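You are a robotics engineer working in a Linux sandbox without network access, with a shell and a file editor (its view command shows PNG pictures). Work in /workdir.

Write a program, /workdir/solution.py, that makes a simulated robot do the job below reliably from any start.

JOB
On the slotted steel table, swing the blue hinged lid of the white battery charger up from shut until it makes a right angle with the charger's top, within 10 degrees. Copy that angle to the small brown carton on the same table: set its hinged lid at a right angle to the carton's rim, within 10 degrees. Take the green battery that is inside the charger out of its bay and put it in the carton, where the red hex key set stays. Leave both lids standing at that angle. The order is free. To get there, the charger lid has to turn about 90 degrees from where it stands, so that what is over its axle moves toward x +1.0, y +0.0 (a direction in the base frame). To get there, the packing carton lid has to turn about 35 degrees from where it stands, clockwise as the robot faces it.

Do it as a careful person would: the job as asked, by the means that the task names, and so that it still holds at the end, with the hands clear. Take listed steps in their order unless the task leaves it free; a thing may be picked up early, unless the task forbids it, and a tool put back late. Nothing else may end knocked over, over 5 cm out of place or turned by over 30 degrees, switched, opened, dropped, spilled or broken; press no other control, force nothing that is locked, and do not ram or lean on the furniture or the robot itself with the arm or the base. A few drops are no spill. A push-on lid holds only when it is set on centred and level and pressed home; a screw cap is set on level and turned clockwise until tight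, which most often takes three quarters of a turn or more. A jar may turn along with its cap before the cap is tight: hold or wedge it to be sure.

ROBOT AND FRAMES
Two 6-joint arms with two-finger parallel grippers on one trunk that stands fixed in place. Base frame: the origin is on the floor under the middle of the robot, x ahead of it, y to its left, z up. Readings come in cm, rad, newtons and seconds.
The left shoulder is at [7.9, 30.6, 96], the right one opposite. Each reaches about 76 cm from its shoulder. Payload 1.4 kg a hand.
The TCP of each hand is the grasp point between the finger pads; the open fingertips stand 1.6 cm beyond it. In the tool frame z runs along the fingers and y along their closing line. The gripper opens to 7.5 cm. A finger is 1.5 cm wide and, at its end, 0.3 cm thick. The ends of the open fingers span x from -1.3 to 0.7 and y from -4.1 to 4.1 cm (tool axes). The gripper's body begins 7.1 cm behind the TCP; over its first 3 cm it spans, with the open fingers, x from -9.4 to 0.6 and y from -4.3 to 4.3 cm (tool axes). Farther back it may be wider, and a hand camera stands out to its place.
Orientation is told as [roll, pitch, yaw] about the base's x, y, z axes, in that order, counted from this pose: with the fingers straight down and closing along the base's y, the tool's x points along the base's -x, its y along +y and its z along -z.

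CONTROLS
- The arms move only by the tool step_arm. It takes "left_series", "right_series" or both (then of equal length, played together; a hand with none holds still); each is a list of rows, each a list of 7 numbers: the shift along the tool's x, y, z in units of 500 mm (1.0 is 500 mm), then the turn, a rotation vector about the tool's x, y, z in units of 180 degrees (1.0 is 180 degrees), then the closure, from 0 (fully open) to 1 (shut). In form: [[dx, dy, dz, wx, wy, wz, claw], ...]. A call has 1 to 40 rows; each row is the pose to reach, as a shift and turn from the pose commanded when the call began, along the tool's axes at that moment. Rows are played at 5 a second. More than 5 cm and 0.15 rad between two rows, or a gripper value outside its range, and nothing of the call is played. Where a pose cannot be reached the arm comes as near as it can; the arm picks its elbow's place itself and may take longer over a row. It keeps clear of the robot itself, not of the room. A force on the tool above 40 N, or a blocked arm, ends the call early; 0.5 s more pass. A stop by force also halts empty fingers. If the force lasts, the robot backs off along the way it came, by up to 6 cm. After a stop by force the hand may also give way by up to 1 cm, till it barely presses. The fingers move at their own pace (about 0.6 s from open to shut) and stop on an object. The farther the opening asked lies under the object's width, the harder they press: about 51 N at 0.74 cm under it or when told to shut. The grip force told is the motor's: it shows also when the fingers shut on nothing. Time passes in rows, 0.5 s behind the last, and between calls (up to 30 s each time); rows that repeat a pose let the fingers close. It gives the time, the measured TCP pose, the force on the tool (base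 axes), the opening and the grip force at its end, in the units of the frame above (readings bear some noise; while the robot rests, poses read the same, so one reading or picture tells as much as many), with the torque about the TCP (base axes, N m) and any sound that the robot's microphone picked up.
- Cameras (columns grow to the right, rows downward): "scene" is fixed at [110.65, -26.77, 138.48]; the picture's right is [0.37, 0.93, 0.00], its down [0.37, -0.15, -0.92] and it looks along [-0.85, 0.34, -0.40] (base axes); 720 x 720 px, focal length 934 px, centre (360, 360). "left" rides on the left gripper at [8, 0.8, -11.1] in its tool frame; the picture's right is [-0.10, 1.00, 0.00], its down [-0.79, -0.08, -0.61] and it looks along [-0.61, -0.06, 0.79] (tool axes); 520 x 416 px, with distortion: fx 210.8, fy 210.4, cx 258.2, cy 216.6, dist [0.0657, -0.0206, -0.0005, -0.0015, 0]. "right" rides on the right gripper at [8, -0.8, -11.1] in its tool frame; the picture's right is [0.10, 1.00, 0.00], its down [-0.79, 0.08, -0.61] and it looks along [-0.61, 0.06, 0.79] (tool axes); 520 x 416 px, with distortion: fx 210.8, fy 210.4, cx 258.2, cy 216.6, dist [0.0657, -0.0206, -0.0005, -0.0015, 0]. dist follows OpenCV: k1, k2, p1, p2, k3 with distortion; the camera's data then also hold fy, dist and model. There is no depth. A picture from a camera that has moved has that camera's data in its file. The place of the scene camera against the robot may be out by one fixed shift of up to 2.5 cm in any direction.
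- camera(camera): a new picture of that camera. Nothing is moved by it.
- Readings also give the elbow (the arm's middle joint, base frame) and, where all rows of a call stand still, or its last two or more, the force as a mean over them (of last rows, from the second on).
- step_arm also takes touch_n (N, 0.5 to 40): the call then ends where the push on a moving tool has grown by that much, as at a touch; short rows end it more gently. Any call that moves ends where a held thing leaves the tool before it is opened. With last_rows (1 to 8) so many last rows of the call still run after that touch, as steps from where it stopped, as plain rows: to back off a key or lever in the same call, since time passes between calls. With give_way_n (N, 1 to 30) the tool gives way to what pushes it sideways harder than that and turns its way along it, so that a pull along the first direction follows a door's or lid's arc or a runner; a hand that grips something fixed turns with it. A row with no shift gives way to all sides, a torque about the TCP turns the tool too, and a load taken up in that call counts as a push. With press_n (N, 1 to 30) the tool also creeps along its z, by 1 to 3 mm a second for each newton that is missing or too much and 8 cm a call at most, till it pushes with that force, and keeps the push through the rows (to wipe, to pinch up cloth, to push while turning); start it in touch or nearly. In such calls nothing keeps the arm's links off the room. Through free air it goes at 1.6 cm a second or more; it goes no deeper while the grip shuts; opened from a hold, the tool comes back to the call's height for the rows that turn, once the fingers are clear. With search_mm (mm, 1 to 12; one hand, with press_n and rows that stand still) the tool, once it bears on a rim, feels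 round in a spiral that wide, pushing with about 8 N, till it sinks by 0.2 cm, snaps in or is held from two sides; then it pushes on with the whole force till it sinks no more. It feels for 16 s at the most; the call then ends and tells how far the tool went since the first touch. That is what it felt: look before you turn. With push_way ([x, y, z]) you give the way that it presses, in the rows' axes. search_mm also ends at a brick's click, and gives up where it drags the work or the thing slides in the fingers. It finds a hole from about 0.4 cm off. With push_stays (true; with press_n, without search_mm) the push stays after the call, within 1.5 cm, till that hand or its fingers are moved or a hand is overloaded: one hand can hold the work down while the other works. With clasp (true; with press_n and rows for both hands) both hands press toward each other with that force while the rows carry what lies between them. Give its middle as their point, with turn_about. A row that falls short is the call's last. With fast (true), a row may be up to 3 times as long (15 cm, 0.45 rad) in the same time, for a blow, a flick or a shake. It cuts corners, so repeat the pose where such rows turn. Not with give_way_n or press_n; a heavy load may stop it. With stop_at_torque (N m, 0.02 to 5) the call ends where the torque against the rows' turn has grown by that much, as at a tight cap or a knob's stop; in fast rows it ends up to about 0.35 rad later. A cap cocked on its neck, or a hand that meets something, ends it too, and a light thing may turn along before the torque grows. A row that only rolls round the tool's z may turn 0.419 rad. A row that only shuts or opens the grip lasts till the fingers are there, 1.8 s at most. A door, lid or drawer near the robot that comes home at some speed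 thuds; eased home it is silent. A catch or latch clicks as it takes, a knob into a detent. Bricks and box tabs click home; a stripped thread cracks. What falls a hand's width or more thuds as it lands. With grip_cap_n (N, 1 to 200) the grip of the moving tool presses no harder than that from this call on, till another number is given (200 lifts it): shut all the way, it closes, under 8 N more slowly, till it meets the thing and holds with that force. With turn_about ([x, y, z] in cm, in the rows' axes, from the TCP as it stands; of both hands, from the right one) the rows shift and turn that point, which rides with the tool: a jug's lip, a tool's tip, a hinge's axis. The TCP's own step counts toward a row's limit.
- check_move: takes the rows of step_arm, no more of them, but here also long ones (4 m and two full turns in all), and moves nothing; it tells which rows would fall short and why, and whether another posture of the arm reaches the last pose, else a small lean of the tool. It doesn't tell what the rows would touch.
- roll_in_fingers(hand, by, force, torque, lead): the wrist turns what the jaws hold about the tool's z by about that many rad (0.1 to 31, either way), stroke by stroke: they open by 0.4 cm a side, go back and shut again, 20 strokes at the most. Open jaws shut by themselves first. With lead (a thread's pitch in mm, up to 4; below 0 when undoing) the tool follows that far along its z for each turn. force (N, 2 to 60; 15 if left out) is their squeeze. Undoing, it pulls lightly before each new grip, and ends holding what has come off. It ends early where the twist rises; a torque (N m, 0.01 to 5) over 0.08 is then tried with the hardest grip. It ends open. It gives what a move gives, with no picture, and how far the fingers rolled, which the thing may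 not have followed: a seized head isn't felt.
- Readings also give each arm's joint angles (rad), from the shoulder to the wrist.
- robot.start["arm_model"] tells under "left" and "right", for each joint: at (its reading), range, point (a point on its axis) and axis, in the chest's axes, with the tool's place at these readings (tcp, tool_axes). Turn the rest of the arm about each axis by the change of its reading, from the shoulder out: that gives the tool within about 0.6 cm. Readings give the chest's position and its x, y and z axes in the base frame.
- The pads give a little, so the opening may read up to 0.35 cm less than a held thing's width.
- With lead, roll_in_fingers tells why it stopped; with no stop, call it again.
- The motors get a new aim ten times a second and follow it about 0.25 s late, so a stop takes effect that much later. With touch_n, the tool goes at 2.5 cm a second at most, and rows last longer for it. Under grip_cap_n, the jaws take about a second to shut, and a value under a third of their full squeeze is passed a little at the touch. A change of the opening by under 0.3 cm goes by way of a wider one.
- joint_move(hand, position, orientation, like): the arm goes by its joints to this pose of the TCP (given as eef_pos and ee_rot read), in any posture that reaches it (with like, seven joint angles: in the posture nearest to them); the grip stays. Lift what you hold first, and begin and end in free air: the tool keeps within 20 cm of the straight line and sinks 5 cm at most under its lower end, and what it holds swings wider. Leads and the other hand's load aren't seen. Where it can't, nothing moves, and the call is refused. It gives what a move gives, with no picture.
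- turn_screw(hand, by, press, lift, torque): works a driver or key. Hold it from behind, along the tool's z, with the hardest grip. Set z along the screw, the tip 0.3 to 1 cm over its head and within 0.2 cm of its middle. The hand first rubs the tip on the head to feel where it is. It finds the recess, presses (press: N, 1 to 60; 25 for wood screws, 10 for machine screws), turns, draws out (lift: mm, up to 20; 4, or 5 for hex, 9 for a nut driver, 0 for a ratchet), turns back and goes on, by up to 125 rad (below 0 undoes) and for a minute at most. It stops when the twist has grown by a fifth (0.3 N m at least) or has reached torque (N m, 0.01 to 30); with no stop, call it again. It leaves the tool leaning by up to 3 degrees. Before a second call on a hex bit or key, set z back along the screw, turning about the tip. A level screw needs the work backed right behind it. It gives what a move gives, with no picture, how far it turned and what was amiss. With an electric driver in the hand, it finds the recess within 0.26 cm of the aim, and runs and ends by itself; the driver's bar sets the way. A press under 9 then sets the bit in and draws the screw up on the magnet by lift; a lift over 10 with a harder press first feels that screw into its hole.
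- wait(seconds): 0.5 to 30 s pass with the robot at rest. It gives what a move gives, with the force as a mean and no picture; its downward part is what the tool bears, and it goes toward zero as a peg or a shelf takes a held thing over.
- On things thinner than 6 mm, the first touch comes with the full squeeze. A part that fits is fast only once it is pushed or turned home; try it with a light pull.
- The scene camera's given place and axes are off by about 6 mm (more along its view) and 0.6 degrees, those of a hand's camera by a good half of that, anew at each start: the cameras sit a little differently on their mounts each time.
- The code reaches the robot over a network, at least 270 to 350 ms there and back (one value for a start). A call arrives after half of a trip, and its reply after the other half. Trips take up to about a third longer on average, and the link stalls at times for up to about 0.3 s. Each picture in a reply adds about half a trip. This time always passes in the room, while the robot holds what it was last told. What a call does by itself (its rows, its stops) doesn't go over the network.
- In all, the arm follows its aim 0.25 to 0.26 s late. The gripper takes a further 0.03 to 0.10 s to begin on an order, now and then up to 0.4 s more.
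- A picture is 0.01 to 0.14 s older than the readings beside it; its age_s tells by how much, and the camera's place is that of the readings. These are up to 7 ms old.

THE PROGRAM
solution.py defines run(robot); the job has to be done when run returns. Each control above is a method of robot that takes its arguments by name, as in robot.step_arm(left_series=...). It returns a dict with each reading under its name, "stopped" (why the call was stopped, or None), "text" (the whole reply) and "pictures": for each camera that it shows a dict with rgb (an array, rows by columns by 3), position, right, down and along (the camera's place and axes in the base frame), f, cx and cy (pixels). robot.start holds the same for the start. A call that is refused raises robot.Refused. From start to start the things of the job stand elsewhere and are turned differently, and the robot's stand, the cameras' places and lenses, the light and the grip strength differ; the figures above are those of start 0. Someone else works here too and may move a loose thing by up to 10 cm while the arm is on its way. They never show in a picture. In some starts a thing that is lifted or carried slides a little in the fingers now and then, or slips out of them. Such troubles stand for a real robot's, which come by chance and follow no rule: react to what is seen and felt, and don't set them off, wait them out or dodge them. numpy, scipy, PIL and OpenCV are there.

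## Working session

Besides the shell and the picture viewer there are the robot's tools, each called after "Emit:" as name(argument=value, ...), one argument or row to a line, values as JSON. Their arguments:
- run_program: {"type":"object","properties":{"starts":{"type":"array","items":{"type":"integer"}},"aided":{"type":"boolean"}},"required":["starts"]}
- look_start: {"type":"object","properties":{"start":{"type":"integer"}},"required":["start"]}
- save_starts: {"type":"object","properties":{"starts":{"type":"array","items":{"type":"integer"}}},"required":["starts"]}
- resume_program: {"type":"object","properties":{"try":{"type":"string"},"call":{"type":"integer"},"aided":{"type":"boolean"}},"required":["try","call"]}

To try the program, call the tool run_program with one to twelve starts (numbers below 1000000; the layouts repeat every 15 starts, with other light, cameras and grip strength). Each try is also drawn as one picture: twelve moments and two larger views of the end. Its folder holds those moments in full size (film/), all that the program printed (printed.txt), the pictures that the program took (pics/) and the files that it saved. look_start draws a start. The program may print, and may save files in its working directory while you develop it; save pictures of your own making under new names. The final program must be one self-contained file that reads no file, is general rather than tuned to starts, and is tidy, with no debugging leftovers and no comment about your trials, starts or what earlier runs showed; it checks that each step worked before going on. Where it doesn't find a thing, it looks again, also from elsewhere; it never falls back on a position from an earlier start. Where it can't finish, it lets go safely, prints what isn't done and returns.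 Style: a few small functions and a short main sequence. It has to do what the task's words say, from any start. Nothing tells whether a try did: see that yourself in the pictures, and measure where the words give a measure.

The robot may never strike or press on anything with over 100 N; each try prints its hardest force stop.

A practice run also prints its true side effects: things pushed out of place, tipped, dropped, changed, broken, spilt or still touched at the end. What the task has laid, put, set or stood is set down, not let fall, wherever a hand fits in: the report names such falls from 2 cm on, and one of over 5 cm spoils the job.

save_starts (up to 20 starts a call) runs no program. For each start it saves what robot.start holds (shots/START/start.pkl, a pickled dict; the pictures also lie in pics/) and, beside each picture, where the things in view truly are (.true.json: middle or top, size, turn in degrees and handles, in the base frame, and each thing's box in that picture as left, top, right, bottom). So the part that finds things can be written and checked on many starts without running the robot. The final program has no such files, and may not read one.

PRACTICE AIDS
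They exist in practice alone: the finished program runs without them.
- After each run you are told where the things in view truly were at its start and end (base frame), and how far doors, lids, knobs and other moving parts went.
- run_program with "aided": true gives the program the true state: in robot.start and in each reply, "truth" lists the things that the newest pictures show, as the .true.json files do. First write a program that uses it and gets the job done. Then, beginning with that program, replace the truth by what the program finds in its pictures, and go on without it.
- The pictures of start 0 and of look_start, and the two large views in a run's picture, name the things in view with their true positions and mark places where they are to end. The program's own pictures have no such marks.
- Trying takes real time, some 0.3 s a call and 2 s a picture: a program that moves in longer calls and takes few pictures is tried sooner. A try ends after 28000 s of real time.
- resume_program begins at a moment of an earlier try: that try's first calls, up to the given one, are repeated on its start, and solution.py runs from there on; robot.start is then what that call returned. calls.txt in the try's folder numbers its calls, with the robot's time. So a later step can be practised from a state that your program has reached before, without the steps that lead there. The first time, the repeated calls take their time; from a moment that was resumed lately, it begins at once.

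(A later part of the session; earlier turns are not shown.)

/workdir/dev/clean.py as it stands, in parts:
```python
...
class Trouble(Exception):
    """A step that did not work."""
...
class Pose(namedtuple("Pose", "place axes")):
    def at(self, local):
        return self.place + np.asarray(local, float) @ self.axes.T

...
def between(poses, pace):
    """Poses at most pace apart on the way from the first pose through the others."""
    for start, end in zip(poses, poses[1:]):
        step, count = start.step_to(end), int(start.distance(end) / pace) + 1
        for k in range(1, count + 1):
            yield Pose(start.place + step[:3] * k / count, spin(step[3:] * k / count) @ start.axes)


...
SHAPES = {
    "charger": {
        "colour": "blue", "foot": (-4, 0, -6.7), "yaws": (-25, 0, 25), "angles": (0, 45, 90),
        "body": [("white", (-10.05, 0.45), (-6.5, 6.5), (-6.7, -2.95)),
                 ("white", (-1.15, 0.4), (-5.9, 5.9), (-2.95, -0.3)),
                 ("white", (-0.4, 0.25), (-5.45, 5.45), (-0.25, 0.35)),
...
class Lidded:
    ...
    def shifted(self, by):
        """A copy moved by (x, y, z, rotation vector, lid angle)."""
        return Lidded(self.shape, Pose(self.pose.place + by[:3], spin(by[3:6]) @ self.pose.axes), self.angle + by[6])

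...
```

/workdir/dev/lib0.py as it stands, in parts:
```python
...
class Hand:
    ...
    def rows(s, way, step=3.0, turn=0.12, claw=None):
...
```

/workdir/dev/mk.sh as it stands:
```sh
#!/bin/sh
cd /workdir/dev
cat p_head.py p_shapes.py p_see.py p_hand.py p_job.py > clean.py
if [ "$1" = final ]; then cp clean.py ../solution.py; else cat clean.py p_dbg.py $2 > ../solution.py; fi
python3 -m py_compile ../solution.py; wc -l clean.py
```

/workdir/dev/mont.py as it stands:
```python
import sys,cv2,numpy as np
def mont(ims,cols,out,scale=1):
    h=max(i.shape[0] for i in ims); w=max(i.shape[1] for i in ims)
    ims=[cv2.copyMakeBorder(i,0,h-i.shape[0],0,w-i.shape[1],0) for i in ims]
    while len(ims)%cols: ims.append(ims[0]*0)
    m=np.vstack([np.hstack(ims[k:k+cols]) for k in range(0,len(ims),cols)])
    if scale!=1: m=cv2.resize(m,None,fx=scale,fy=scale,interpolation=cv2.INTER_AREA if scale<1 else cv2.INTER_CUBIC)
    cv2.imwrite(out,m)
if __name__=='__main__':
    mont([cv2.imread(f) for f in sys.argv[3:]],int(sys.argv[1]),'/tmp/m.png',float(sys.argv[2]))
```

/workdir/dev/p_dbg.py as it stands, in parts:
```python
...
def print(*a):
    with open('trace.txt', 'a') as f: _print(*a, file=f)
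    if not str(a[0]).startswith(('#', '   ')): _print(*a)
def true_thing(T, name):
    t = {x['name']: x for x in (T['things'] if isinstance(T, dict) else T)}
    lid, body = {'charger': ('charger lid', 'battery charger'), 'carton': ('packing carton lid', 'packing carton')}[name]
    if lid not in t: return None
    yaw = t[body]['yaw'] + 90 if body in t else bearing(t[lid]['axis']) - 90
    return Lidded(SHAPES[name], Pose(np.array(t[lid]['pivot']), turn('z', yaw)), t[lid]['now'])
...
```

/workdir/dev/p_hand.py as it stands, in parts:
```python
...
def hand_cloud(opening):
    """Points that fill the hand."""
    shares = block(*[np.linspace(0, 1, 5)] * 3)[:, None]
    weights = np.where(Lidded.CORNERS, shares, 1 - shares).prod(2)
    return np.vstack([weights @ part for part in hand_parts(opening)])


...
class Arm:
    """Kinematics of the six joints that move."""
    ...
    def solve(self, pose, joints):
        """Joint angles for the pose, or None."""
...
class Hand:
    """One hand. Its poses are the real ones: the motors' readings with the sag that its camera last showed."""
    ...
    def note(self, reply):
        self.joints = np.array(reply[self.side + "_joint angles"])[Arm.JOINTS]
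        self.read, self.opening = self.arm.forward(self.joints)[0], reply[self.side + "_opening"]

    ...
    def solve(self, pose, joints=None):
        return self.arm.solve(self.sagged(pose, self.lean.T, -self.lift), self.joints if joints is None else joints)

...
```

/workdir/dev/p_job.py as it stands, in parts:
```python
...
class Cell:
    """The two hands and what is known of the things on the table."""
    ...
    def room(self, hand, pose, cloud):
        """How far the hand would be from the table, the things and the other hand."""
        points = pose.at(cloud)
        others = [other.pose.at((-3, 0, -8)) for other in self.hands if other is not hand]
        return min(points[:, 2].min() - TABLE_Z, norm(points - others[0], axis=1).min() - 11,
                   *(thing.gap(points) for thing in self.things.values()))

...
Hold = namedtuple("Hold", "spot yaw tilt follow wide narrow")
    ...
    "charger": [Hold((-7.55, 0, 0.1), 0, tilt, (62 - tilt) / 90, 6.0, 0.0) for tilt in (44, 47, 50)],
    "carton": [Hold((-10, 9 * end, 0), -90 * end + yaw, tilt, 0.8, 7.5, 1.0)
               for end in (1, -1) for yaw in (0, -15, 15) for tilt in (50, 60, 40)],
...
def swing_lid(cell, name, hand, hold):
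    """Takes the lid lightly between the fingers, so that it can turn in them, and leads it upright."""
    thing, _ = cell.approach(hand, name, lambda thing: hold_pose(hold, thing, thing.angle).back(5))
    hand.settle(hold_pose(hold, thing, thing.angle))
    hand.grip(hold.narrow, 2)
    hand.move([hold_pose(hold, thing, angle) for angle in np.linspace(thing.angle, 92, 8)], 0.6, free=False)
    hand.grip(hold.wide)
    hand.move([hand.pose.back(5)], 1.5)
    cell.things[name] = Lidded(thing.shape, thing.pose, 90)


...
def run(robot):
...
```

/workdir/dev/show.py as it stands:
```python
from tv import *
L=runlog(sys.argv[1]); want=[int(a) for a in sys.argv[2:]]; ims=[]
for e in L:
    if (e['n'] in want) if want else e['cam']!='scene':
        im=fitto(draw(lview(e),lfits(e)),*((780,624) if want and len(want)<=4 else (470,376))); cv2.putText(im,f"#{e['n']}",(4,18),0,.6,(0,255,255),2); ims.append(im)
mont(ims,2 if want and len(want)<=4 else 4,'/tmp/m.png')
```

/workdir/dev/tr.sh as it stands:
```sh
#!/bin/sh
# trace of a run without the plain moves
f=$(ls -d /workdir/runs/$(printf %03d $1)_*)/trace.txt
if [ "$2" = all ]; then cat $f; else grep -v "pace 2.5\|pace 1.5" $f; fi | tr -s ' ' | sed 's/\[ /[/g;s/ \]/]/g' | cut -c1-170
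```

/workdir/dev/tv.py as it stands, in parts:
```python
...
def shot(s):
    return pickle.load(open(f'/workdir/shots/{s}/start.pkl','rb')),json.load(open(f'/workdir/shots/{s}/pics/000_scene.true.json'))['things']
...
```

Emit:
run_program(
  starts=[5],
  aided=true,
)

```text
start 5: the program ran to its end; ended at 151 s after 63 calls; force stops 0; side effects: none; picture: runs/008_start5/film.png
truly, at the start (base frame, cm): charger lid middle [56.0, -27.0, 91.2], turned to 0.1 degrees (shut 0.0, open 105.0); packing carton lid middle [59.0, -0.7, 97.6], turned to 125.0 degrees (shut 0.0, open 125.0); packing carton middle [48.8, -5.8, 88.0], turned -63.0 degrees; battery charger middle [55.2, -27.0, 88.2], turned -90.0 degrees; battery charger cord middle [67.9, -30.9, 86.5]; hex key set middle [47.2, -2.7, 86.7], turned -153.0 degrees; alkaline battery middle [69.3, 10.8, 87.9], turned -140.0 degrees; alkaline battery middle [69.3, 5.1, 87.9], turned -115.0 degrees; battery tray middle [74.5, 8.0, 85.8], turned -88.0 degrees; limit switch roller lever middle [79.3, 46.6, 87.6], turned to -0.0 degrees (shut 0.0, open 9.0); rechargeable battery middle [74.5, 4.9, 87.9], turned -65.0 degrees; battery test button middle [48.5, 73.5, 87.6], slid to -0.0 (shut 0.0, open 0.3); tester contact slider middle [52.3, 72.8, 89.0], slid to 3.0 (shut 0.0, open 3.0); alkaline battery middle [79.7, 10.4, 87.9], turned -40.0 degrees
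truly, at the end (base frame, cm): charger lid middle [59.4, -27.0, 95.8], turned to 90.4 degrees (shut 0.0, open 105.0); packing carton lid middle [55.6, -2.4, 98.9], turned to 94.2 degrees (shut 0.0, open 125.0); rechargeable battery middle [51.3, -6.7, 87.8], turned -59.0 degrees; packing carton middle [48.9, -5.7, 88.0], turned -63.0 degrees; second sprung charger contact middle [59.6, -30.1, 95.8], slid to -0.0 (shut 0.0, open 0.2); battery charger middle [55.2, -27.0, 88.2], turned -91.0 degrees; battery charger cord middle [67.8, -31.0, 86.5]; battery test button middle [48.5, 73.5, 87.6], slid to -0.0 (shut 0.0, open 0.3); hex key set middle [47.3, -2.6, 86.7], turned -153.0 degrees; tester contact slider middle [52.3, 72.8, 89.0], slid to 3.0 (shut 0.0, open 3.0)
truly, parts that move: charger lid turns from 0 (shut) to 105 (open) degrees: 0.1 at the start, 0 to 90.4 on the way, 90.4 at the end; packing carton lid turns from 0 (shut) to 125 (open) degrees: 125 at the start, 94.2 to 125 on the way, 94.2 at the end; limit switch roller lever turns from 0 (shut) to 9 (open) degrees: -0 at the start, -0 to -0 on the way, -0 at the end; battery test button slides from 0 (shut) to 3 (open) mm: -0 at the start, -0 to -0 on the way, -0 at the end; tester contact slider slides from 0 (shut) to 30 (open) mm: 30 at the start, 30 to 30 on the way, 30 at the end; second sprung charger contact slides from 0 (shut) to 2 (open) mm: -0 at the start, -0 to -0 on the way, -0 at the end; first sprung charger contact slides from 0 (shut) to 2 (open) mm: -0 at the start, -0 to -0 on the way, -0 at the end
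```

```bash
cd /workdir/dev; ./tr.sh 8; python3 show.py 8
```

```text
#1 scene charger [61.49 -26.66 91.73] yaw 0.0 angle 1.6 75/77 | true [60. -27. 91.7] yaw 0.0 angle 0.1
#1 scene carton [56.26 -2.07 91.11] yaw 27.0 angle 124.4 160/223 | true [55.1 -2.7 91.1] yaw 27.0 angle 125.0
#2 scene charger [61.48 -26.66 91.73] yaw -0.0 angle 1.6 74/77 | true [60. -27. 91.7] yaw 0.0 angle 0.1
#2 scene carton [56.26 -2.07 91.11] yaw 27.0 angle 124.4 160/223 | true [55.1 -2.7 91.1] yaw 27.0 angle 125.0
 chose right Hold(spot=(-7.55, 0, 0.1), yaw=0, tilt=50, follow=0.13333333333333333, wide=6.0, narrow=0.0)
#3 grip right (6.0,) -> 6.0 0.0
#5 t=13.4 look right at [49.55 -27.15 102.7] lean [0.38 -0.49 -1.87] sag [0.16 -0.39 0.81]
#5 right charger [60.76 -27.37 91.89] yaw -0.0 angle 0.7 105/106 | true [60. -27. 91.7] yaw 0.0 angle 0.1
#7 t=17.3 look right at [48.13 -26.96 94.57] lean [1.02 -1.09 -1.63] sag [0.3 -0.28 0.44]
#7 right charger [60.7 -27.24 91.62] yaw -0.1 angle 0.7 70/87 | true [60. -27. 91.7] yaw 0.0 angle 0.1
#8 t=20.8 move right pace 1.0 to [52.1 -27.22 91.96] err [-0.11 -0.3 -0.02] F [-3.7, -0.2, 0.5] open 6.0
#9 t=22.0 move right pace 1.0 to [52.1 -27.22 91.96] err [0.04 -0.07 0.04] F [-5.8, -1.2, -0.6] open 6.0
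#10 grip right (0.0, 2) -> 3.6 5.9
#11 t=31.4 move right pace 0.6 to [60.06 -27.23 99.54] err [-0.18 -0.06 0.36] F [-2.7, -0.6, 0.4] open 3.6
#12 grip right (6.0,) -> 6.02 0.1
#15 t=38.2 look right at [48.67 -27.28 101.62] lean [0.45 -0.91 -1.64] sag [0.29 -0.29 0.53]
#15 right charger [60.8 -27.34 91.78] yaw -1.3 angle 82.0 63/76 | true [59.9 -27.1 91.7] yaw -1.0 angle 86.5
#17 t=41.9 look right at [54.82 -26.89 102.88] lean [0.43 -0.53 -1.43] sag [0.17 -0.25 0.68]
#17 right charger [60.13 -27.57 91.92] yaw -0.7 angle 88.0 68/84 | true [59.9 -27.1 91.7] yaw -1.0 angle 86.5
#18 t=45.8 move right pace 1.0 to [58.98 -27.55 99.84] err [-0.12 0.04 0.31] F [-4.2, 0.6, 0.5] open 6.02
#19 t=47.1 move right pace 1.0 to [58.98 -27.55 99.84] err [0.22 -0.11 0.22] F [-5.4, 0.9, -0.5] open 6.02
#20 t=48.3 move right pace 1.0 to [58.98 -27.55 99.84] err [0.32 0.05 0.26] F [-1.5, -0.4, 1.2] open 6.02
#21 grip right (0.0, 2) -> 3.6 6.6
#22 t=54.6 move right pace 0.6 to [59.51 -27.56 99.85] err [0.07 -0.05 0.31] F [-6.0, 0.3, -0.2] open 3.6
#23 grip right (6.0,) -> 6.01 0.1
#26 t=61.2 look right at [48.56 -27.61 101.69] lean [0.33 -1.31 -1.78] sag [0.42 -0.38 0.32]
#26 right charger [60.89 -27.37 91.69] yaw -1.0 angle 86.0 61/73 | true [59.9 -27.1 91.7] yaw -1.0 angle 90.1
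 chose right 0
#28 t=64.9 look right at [49.74 -27.06 94.94] lean [0.62 -1.13 -1.74] sag [0.34 -0.32 0.49]
#28 right charger [60.98 -27.44 91.67] yaw -1.4 angle 90.3 40/44 | true [59.9 -27.1 91.7] yaw -1.0 angle 90.1
#29 grip right (4.6,) -> 4.58 0.1
#31 t=70.6 look right at [53.06 -24.14 92.56] lean [0.65 -0.94 -1.58] sag [0.28 -0.27 0.35]
#31 right charger [60.82 -27.53 91.68] yaw -2.5 angle 91.0 66/80 | true [59.9 -27.1 91.7] yaw -1.0 angle 90.1
#32 t=73.9 move right pace 1.0 to [56.35 -24.33 90.49] err [0.02 -0.13 -0.01] F [-5.7, 0.2, 0.3] open 4.58
#33 grip right (0, 30) -> 2.52 28.5
#34 t=79.2 move right pace 0.7 to [56.51 -24.48 93.98] err [-0.18 -0. -0.43] F [0.3, 0.1, -3.1] open 2.52
#36 scene charger [61.01 -26.53 91.75] yaw -1.8 angle 90.4 71/78 | true [59.9 -27.1 91.7] yaw -1.0 angle 90.4
#36 scene carton [56.26 -2. 91.09] yaw 27.0 angle 124.3 145/221 | true [55.1 -2.7 91.1] yaw 27.0 angle 125.0
 chose right (-4.5, -2, np.float64(29.404210750099214), 48)
#38 t=86.8 look right at [52.28 -6.25 97.14] lean [0.34 -0.93 -1.82] sag [0.55 -0.29 0.22]
#38 right carton [55.9 -3.01 90.95] yaw 27.2 angle 125.2 129/138 | true [55.1 -2.7 91.1] yaw 27.0 angle 125.0
#39 t=91.3 move right pace 1.0 to [52.29 -7.14 90.25] err [-0.26 0.06 -0.34] F [0.3, -0.1, 1.0] open 2.52
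#40 t=92.5 move right pace 1.0 to [52.29 -7.14 90.25] err [-0.19 -0.07 -0.32] F [3.0, 2.1, -2.4] open 2.52
#41 t=93.7 move right pace 1.0 to [52.29 -7.14 90.25] err [0.3 0.19 0.56] F [-0.1, 0.6, -3.3] open 2.52
#42 t=95.9 move right pace 0.3 to [52.29 -7.14 89.35] err [0.21 0.07 0.46] F [0.1, -0.2, 2.7] open 2.52
#43 grip right (4.6,) -> 4.57 0.0
#44 t=100.8 move right pace 1.2 to [52.51 -7.09 97.77] err [-0.06 -0.11 0.22] F [-0.1, 0.4, -2.5] open 4.57
#45 t=100.8 look right at [52.36 -7.16 98.05] lean [0.38 -0.71 -1.74] sag [0.47 -0.26 0.29]
#47 scene charger [61. -26.51 91.75] yaw -2.0 angle 90.2 71/79 | true [59.9 -27.1 91.7] yaw -1.0 angle 90.4
#47 scene carton [56.27 -2.04 91.11] yaw 27.0 angle 124.3 159/223 | true [55.1 -2.7 91.1] yaw 27.0 angle 125.0
 chose left Hold(spot=(-10, 9, 0), yaw=-75, tilt=60, follow=0.8, wide=7.5, narrow=1.0)
#48 grip left (7.5,) -> 7.49 0.1
#50 t=115.6 look left at [43.19 14.4 103.83] lean [-2.27 2.81 -0.37] sag [-0.86 -0.7 0.46]
#50 left carton [54.94 -4.32 91.16] yaw 26.5 angle 124.0 130/167 | true [55.1 -2.7 91.1] yaw 27.0 angle 125.0
#52 t=119.4 look left at [53.85 11.03 102.06] lean [-2.14 2.45 0.21] sag [-0.64 -0.59 0.4]
#52 left carton [55.01 -4.02 91.] yaw 26.9 angle 124.5 123/138 | true [55.1 -2.7 91.1] yaw 27.0 angle 125.0
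#53 t=122.7 move left pace 1.0 to [55.39 7.38 99.57] err [-0.03 -0.15 0.08] F [-6.2, 1.1, -1.9] open 7.49
#54 t=123.9 move left pace 1.0 to [55.39 7.38 99.57] err [0.06 0.05 0.02] F [-3.3, -0.2, -0.4] open 7.49
#55 grip left (1.0, 2) -> 2.2 4.0
#56 t=136.6 move left pace 0.6 to [50.54 4.92 101.21] err [0.02 0.18 -0.37] F [3.5, 0.0, 1.1] open 2.18
#57 grip left (7.5,) -> 7.52 0.1
#60 t=143.2 look left at [42.78 12.77 103.39] lean [-1.99 2.24 -0.39] sag [-0.71 -0.63 0.17]
#60 left carton [55.15 -3.69 91.15] yaw 27.1 angle 94.0 136/165 | true [55.2 -2.6 91.1] yaw 27.0 angle 94.2
#63 scene charger [61. -26.51 91.75] yaw -2.0 angle 90.2 71/79 | true [59.9 -27.1 91.7] yaw -1.0 angle 90.4
#63 scene carton [56.4 -1.97 91.13] yaw 26.9 angle 94.0 195/258 | true [55.2 -2.6 91.1] yaw 27.0 angle 94.2
```

View /tmp/m.png

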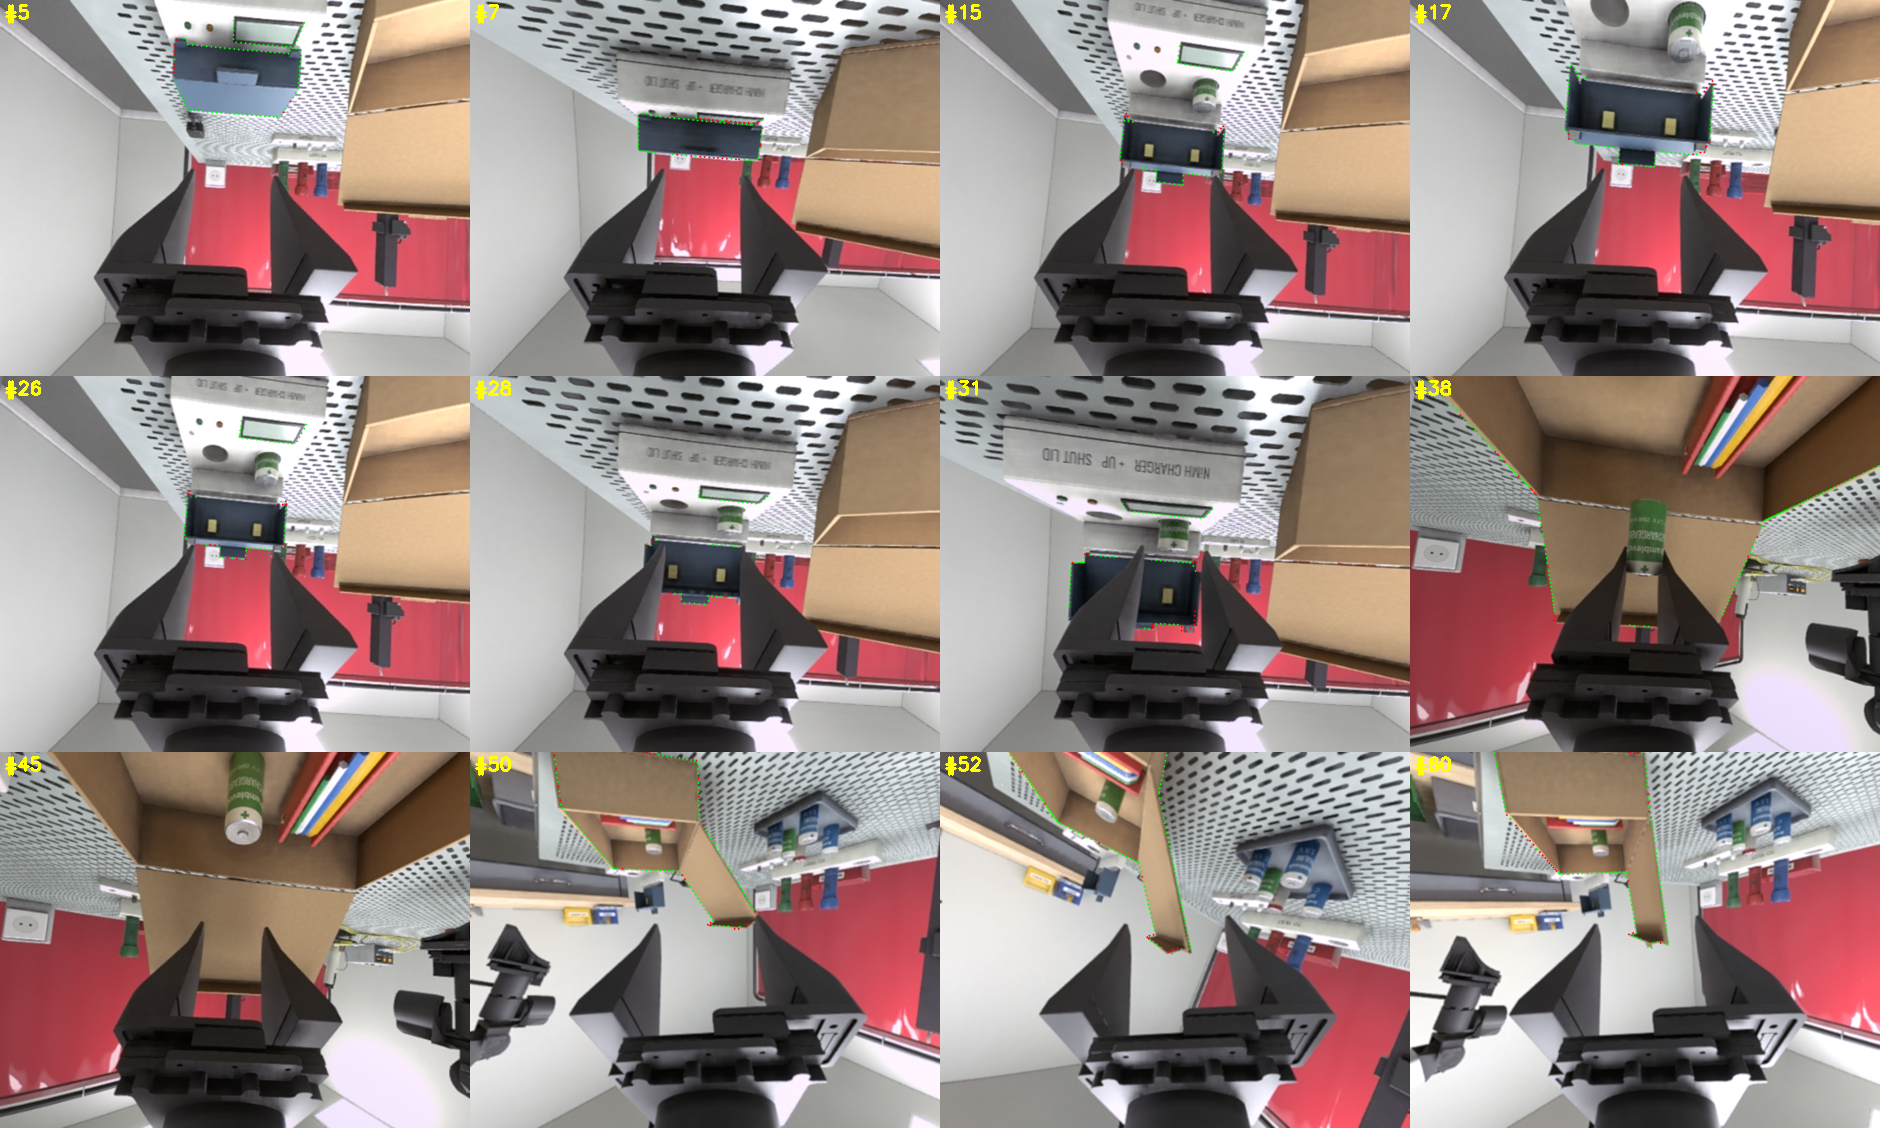

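```bash
cd /workdir/dev; python3 - <<'E'
s=open('p_job.py').read()
s=s.replace('Hold((-10, 9 * end, 0)','Hold((-8.5, 9.3 * end, 0)').replace('np.linspace(thing.angle, 92, 8)','np.linspace(thing.angle, 90 + 2 * np.sign(90 - thing.angle), 8)')
open('p_job.py','w').write(s)
E
./mk.sh dev
cat > sim.py <<'E'
"""offline planner check: perfect arms, true things"""
from tv import *
import traceback
camera_mount=lambda *a: Pose(np.array([8,0,-11.1]),np.eye(3))
class Fake:
    def __init__(s,st):
        s.start=st; s.r=dict(st); s.arm={k:Arm(st,k) for k in('left','right')}; s.worst={}
    def step_arm(s,**k):
        side='left' if 'left_series' in k else 'right'; rows=np.array(k[side+'_series']); h=s.cell.hands[side=='left']; a=s.arm[side]
        r=s.r; r[side+'_opening']=max(7.5*(1-rows[-1,6]),2.5 if k.get('grip_cap_n',0)>10 or len(h.load) else 3.5 if rows[-1,6]==1 else 0); r['text']=''
        return r
def fmove(self,poses,pace,free=True):
    q=self.joints; f=self.robot; cloud=np.vstack([hand_cloud(self.opening),self.load]); w=9
    for p in between([self.pose,*poses],pace):
        q=self.solve(p,q)
        if q is None: raise Trouble('cannot reach')
        if pace==2.5: w=min(w,f.cell.room(self,p,cloud)); f.minx=min(f.minx,p.at(cloud)[:,0].min())
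    if pace==2.5: f.out.append(f'{self.side[0]}{w:.1f}')
    qq=np.zeros(7); qq[Arm.JOINTS]=q; f.r[self.side+'_joint angles']=qq; self.note(f.r); self.aim=self.read
Hand.move=fmove
class V:
    def cover(s,*a): return 0
Hand.look=lambda s:V(); Cell.overview=lambda s:V()
def sight(s,name,view):
    s.things.setdefault(name,s.robot.true[name]); return s.things[name]
Cell.sight=sight
_i=Cell.__init__
def init(s,r): r.cell=s; _i(s,r)
Cell.__init__=init
_c=Cell.choose
def choose(s,hands,options,poses_of,*a):
    h,o=_c(s,hands,options,poses_of,*a); m=min(s.room(h,p,hand_cloud(a[0])) for p in poses_of(o))
    s.robot.out.append(f"<{h.side[0]} {(o.spot[1],o.yaw,o.tilt) if isinstance(o,Hold) else np.round(o).tolist()} {m:.1f}>"); return h,o
Cell.choose=choose
if __name__=='__main__':
  rng=np.random.default_rng(int(sys.argv[2])); D=float(sys.argv[1])
  for s in range(15):
    st,T=shot(s); f=Fake(st); f.out=[]; f.minx=99; f.true={n:true_thing(T,n) for n in SHAPES}
    a=rng.uniform(0,6.28); d=D*np.array([np.cos(a),np.sin(a)]); f.true['carton']=f.true['carton'].shifted(np.r_[d,0,0,0,0,0]); t0=time.time()
    try: run(f)
    except Trouble as e: f.out.append('TROUBLE '+str(e))
    print(s,d if D else '',*f.out,f'minx {f.minx:.0f}',f'{time.time()-t0:.0f}s')
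E
python3 sim.py 0 0
```

```text
719 clean.py
0  <r (0, 0, 50) 0.3> r1.9 r4.0 r3.0 <r 0 0.9> r4.9 r2.6 <r [-10.0, -2.0, 25.0, 55.0] 0.1> r2.1 r4.0 <r (9.3, -75, 50) 1.0> r9.0 r3.0 r3.0 r9.0 l4.0 minx 12 4s
1  <r (0, 0, 50) 0.3> r3.1 r4.0 r3.0 <r 0 0.9> r4.9 r2.6 <r [-4.0, -4.0, 61.0, 48.0] 2.4> r3.5 r5.7 <l (9.3, -75, 40) 1.0> l3.8 l2.7 l2.8 r9.0 l7.3 minx 6 4s
2  <r (0, 0, 50) 0.3> r1.7 r4.0 r3.0 <r 0 0.9> r4.9 r2.6 <r [-10.0, -2.0, 67.0, 55.0] 0.2> r2.1 r5.4 <l (9.3, -75, 40) 1.0> l0.8 l2.7 l2.8 r9.0 l6.5 minx 9 6s
3  <r (0, 0, 50) 0.3> r1.9 r4.0 r3.0 <r 0 0.9> r4.9 r2.6 <r [-7.0, -2.0, 53.0, 48.0] 1.5> r3.1 r5.6 <l (9.3, -75, 40) 1.0> l3.2 l2.7 l2.8 r9.0 l8.9 minx 14 4s
4  <r (0, 0, 50) 0.3> r1.8 r4.0 r3.0 <r 0 0.9> r4.9 r2.6 <r [-4.0, -2.0, 55.0, 48.0] 1.9> r3.5 r5.3 <l (9.3, -75, 40) 1.0> l3.2 l2.7 l2.8 r9.0 l8.9 minx 14 4s
5  <r (0, 0, 50) 0.3> r1.8 r4.0 r3.0 <r 0 0.9> r4.9 r2.6 <r [-4.0, -2.0, 29.0, 48.0] 2.7> r3.7 r5.9 <l (9.3, -75, 50) 1.0> l1.9 l3.0 l3.0 r9.0 l9.0 minx 14 4s
6  <r (0, 0, 50) 0.3> r1.8 r4.0 r3.0 <r 0 0.9> r4.9 r2.6 <r [-4.0, -4.0, 20.0, 48.0] 2.5> r1.9 r5.6 <l (9.3, -75, 60) 0.9> l1.9 l3.3 l3.3 r9.0 l9.0 minx 14 4s
7  <r (0, 0, 50) 0.3> r1.9 r4.0 r3.0 <r 0 0.9> r4.9 r2.6 <r [-4.0, -2.0, 36.0, 48.0] 2.5> r3.5 r5.8 <l (9.3, -75, 40) 1.0> l2.0 l2.7 l2.8 r9.0 l8.9 minx 14 4s
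8  <r (0, 0, 50) 0.3> r1.8 r4.0 r3.0 <r 0 0.9> r4.9 r2.6 <r [-7.0, -2.0, 59.0, 55.0] 0.9> r2.1 r5.5 <l (9.3, -75, 40) 1.0> l0.9 l2.7 l2.8 r9.0 l8.1 minx 14 5s
9  <r (0, 0, 50) 0.3> r1.9 r4.0 r3.0 <r 0 0.9> r4.9 r2.6 <r [-7.0, -2.0, 45.0, 48.0] 1.2> r3.5 r5.7 <l (9.3, -75, 40) 1.0> l2.1 l2.7 l2.8 r9.0 l8.1 minx 14 4s
10  <r (0, 0, 50) 0.3> r1.6 r4.0 r3.0 <r 0 0.9> r4.9 r2.6 <r [-4.0, -2.0, 42.0, 55.0] 1.5> r2.0 r4.7 <l (9.3, -75, 40) 1.0> l1.8 l2.7 l2.8 r9.0 l8.9 minx 14 4s
11  <r (0, 0, 50) 0.3> r1.9 r4.0 r3.0 <r 0 0.9> r4.9 r2.6 <r [-4.0, -2.0, 17.0, 48.0] 2.4> r1.8 r5.7 TROUBLE no hand reaches there minx 14 3s
12  <r (0, 0, 50) 0.3> r3.2 r4.0 r3.0 <r 0 0.9> r4.9 r2.6 <r [-4.0, -2.0, 67.0, 48.0] 2.7> r1.9 r5.3 <l (9.3, -75, 40) 1.0> l-0.1 l2.7 l2.8 r9.0 l7.8 minx 10 6s
13  <r (0, 0, 50) 0.3> r1.8 r4.0 r3.0 <r 0 0.9> r4.9 r2.6 <r [-4.0, -2.0, 63.0, 48.0] 2.5> r1.9 r5.8 <l (9.3, -75, 40) 1.0> l-0.1 l2.7 l2.8 r9.0 l8.2 minx 8 6s
14  <r (0, 0, 50) 0.3> r1.7 r4.0 r3.0 <r 0 0.9> r4.9 r2.6 <r [-4.0, -2.0, 59.0, 48.0] 2.6> r1.9 r5.8 <l (9.3, -75, 40) 1.0> l0.7 l2.7 l2.8 r9.0 l8.9 minx 14 5s
```

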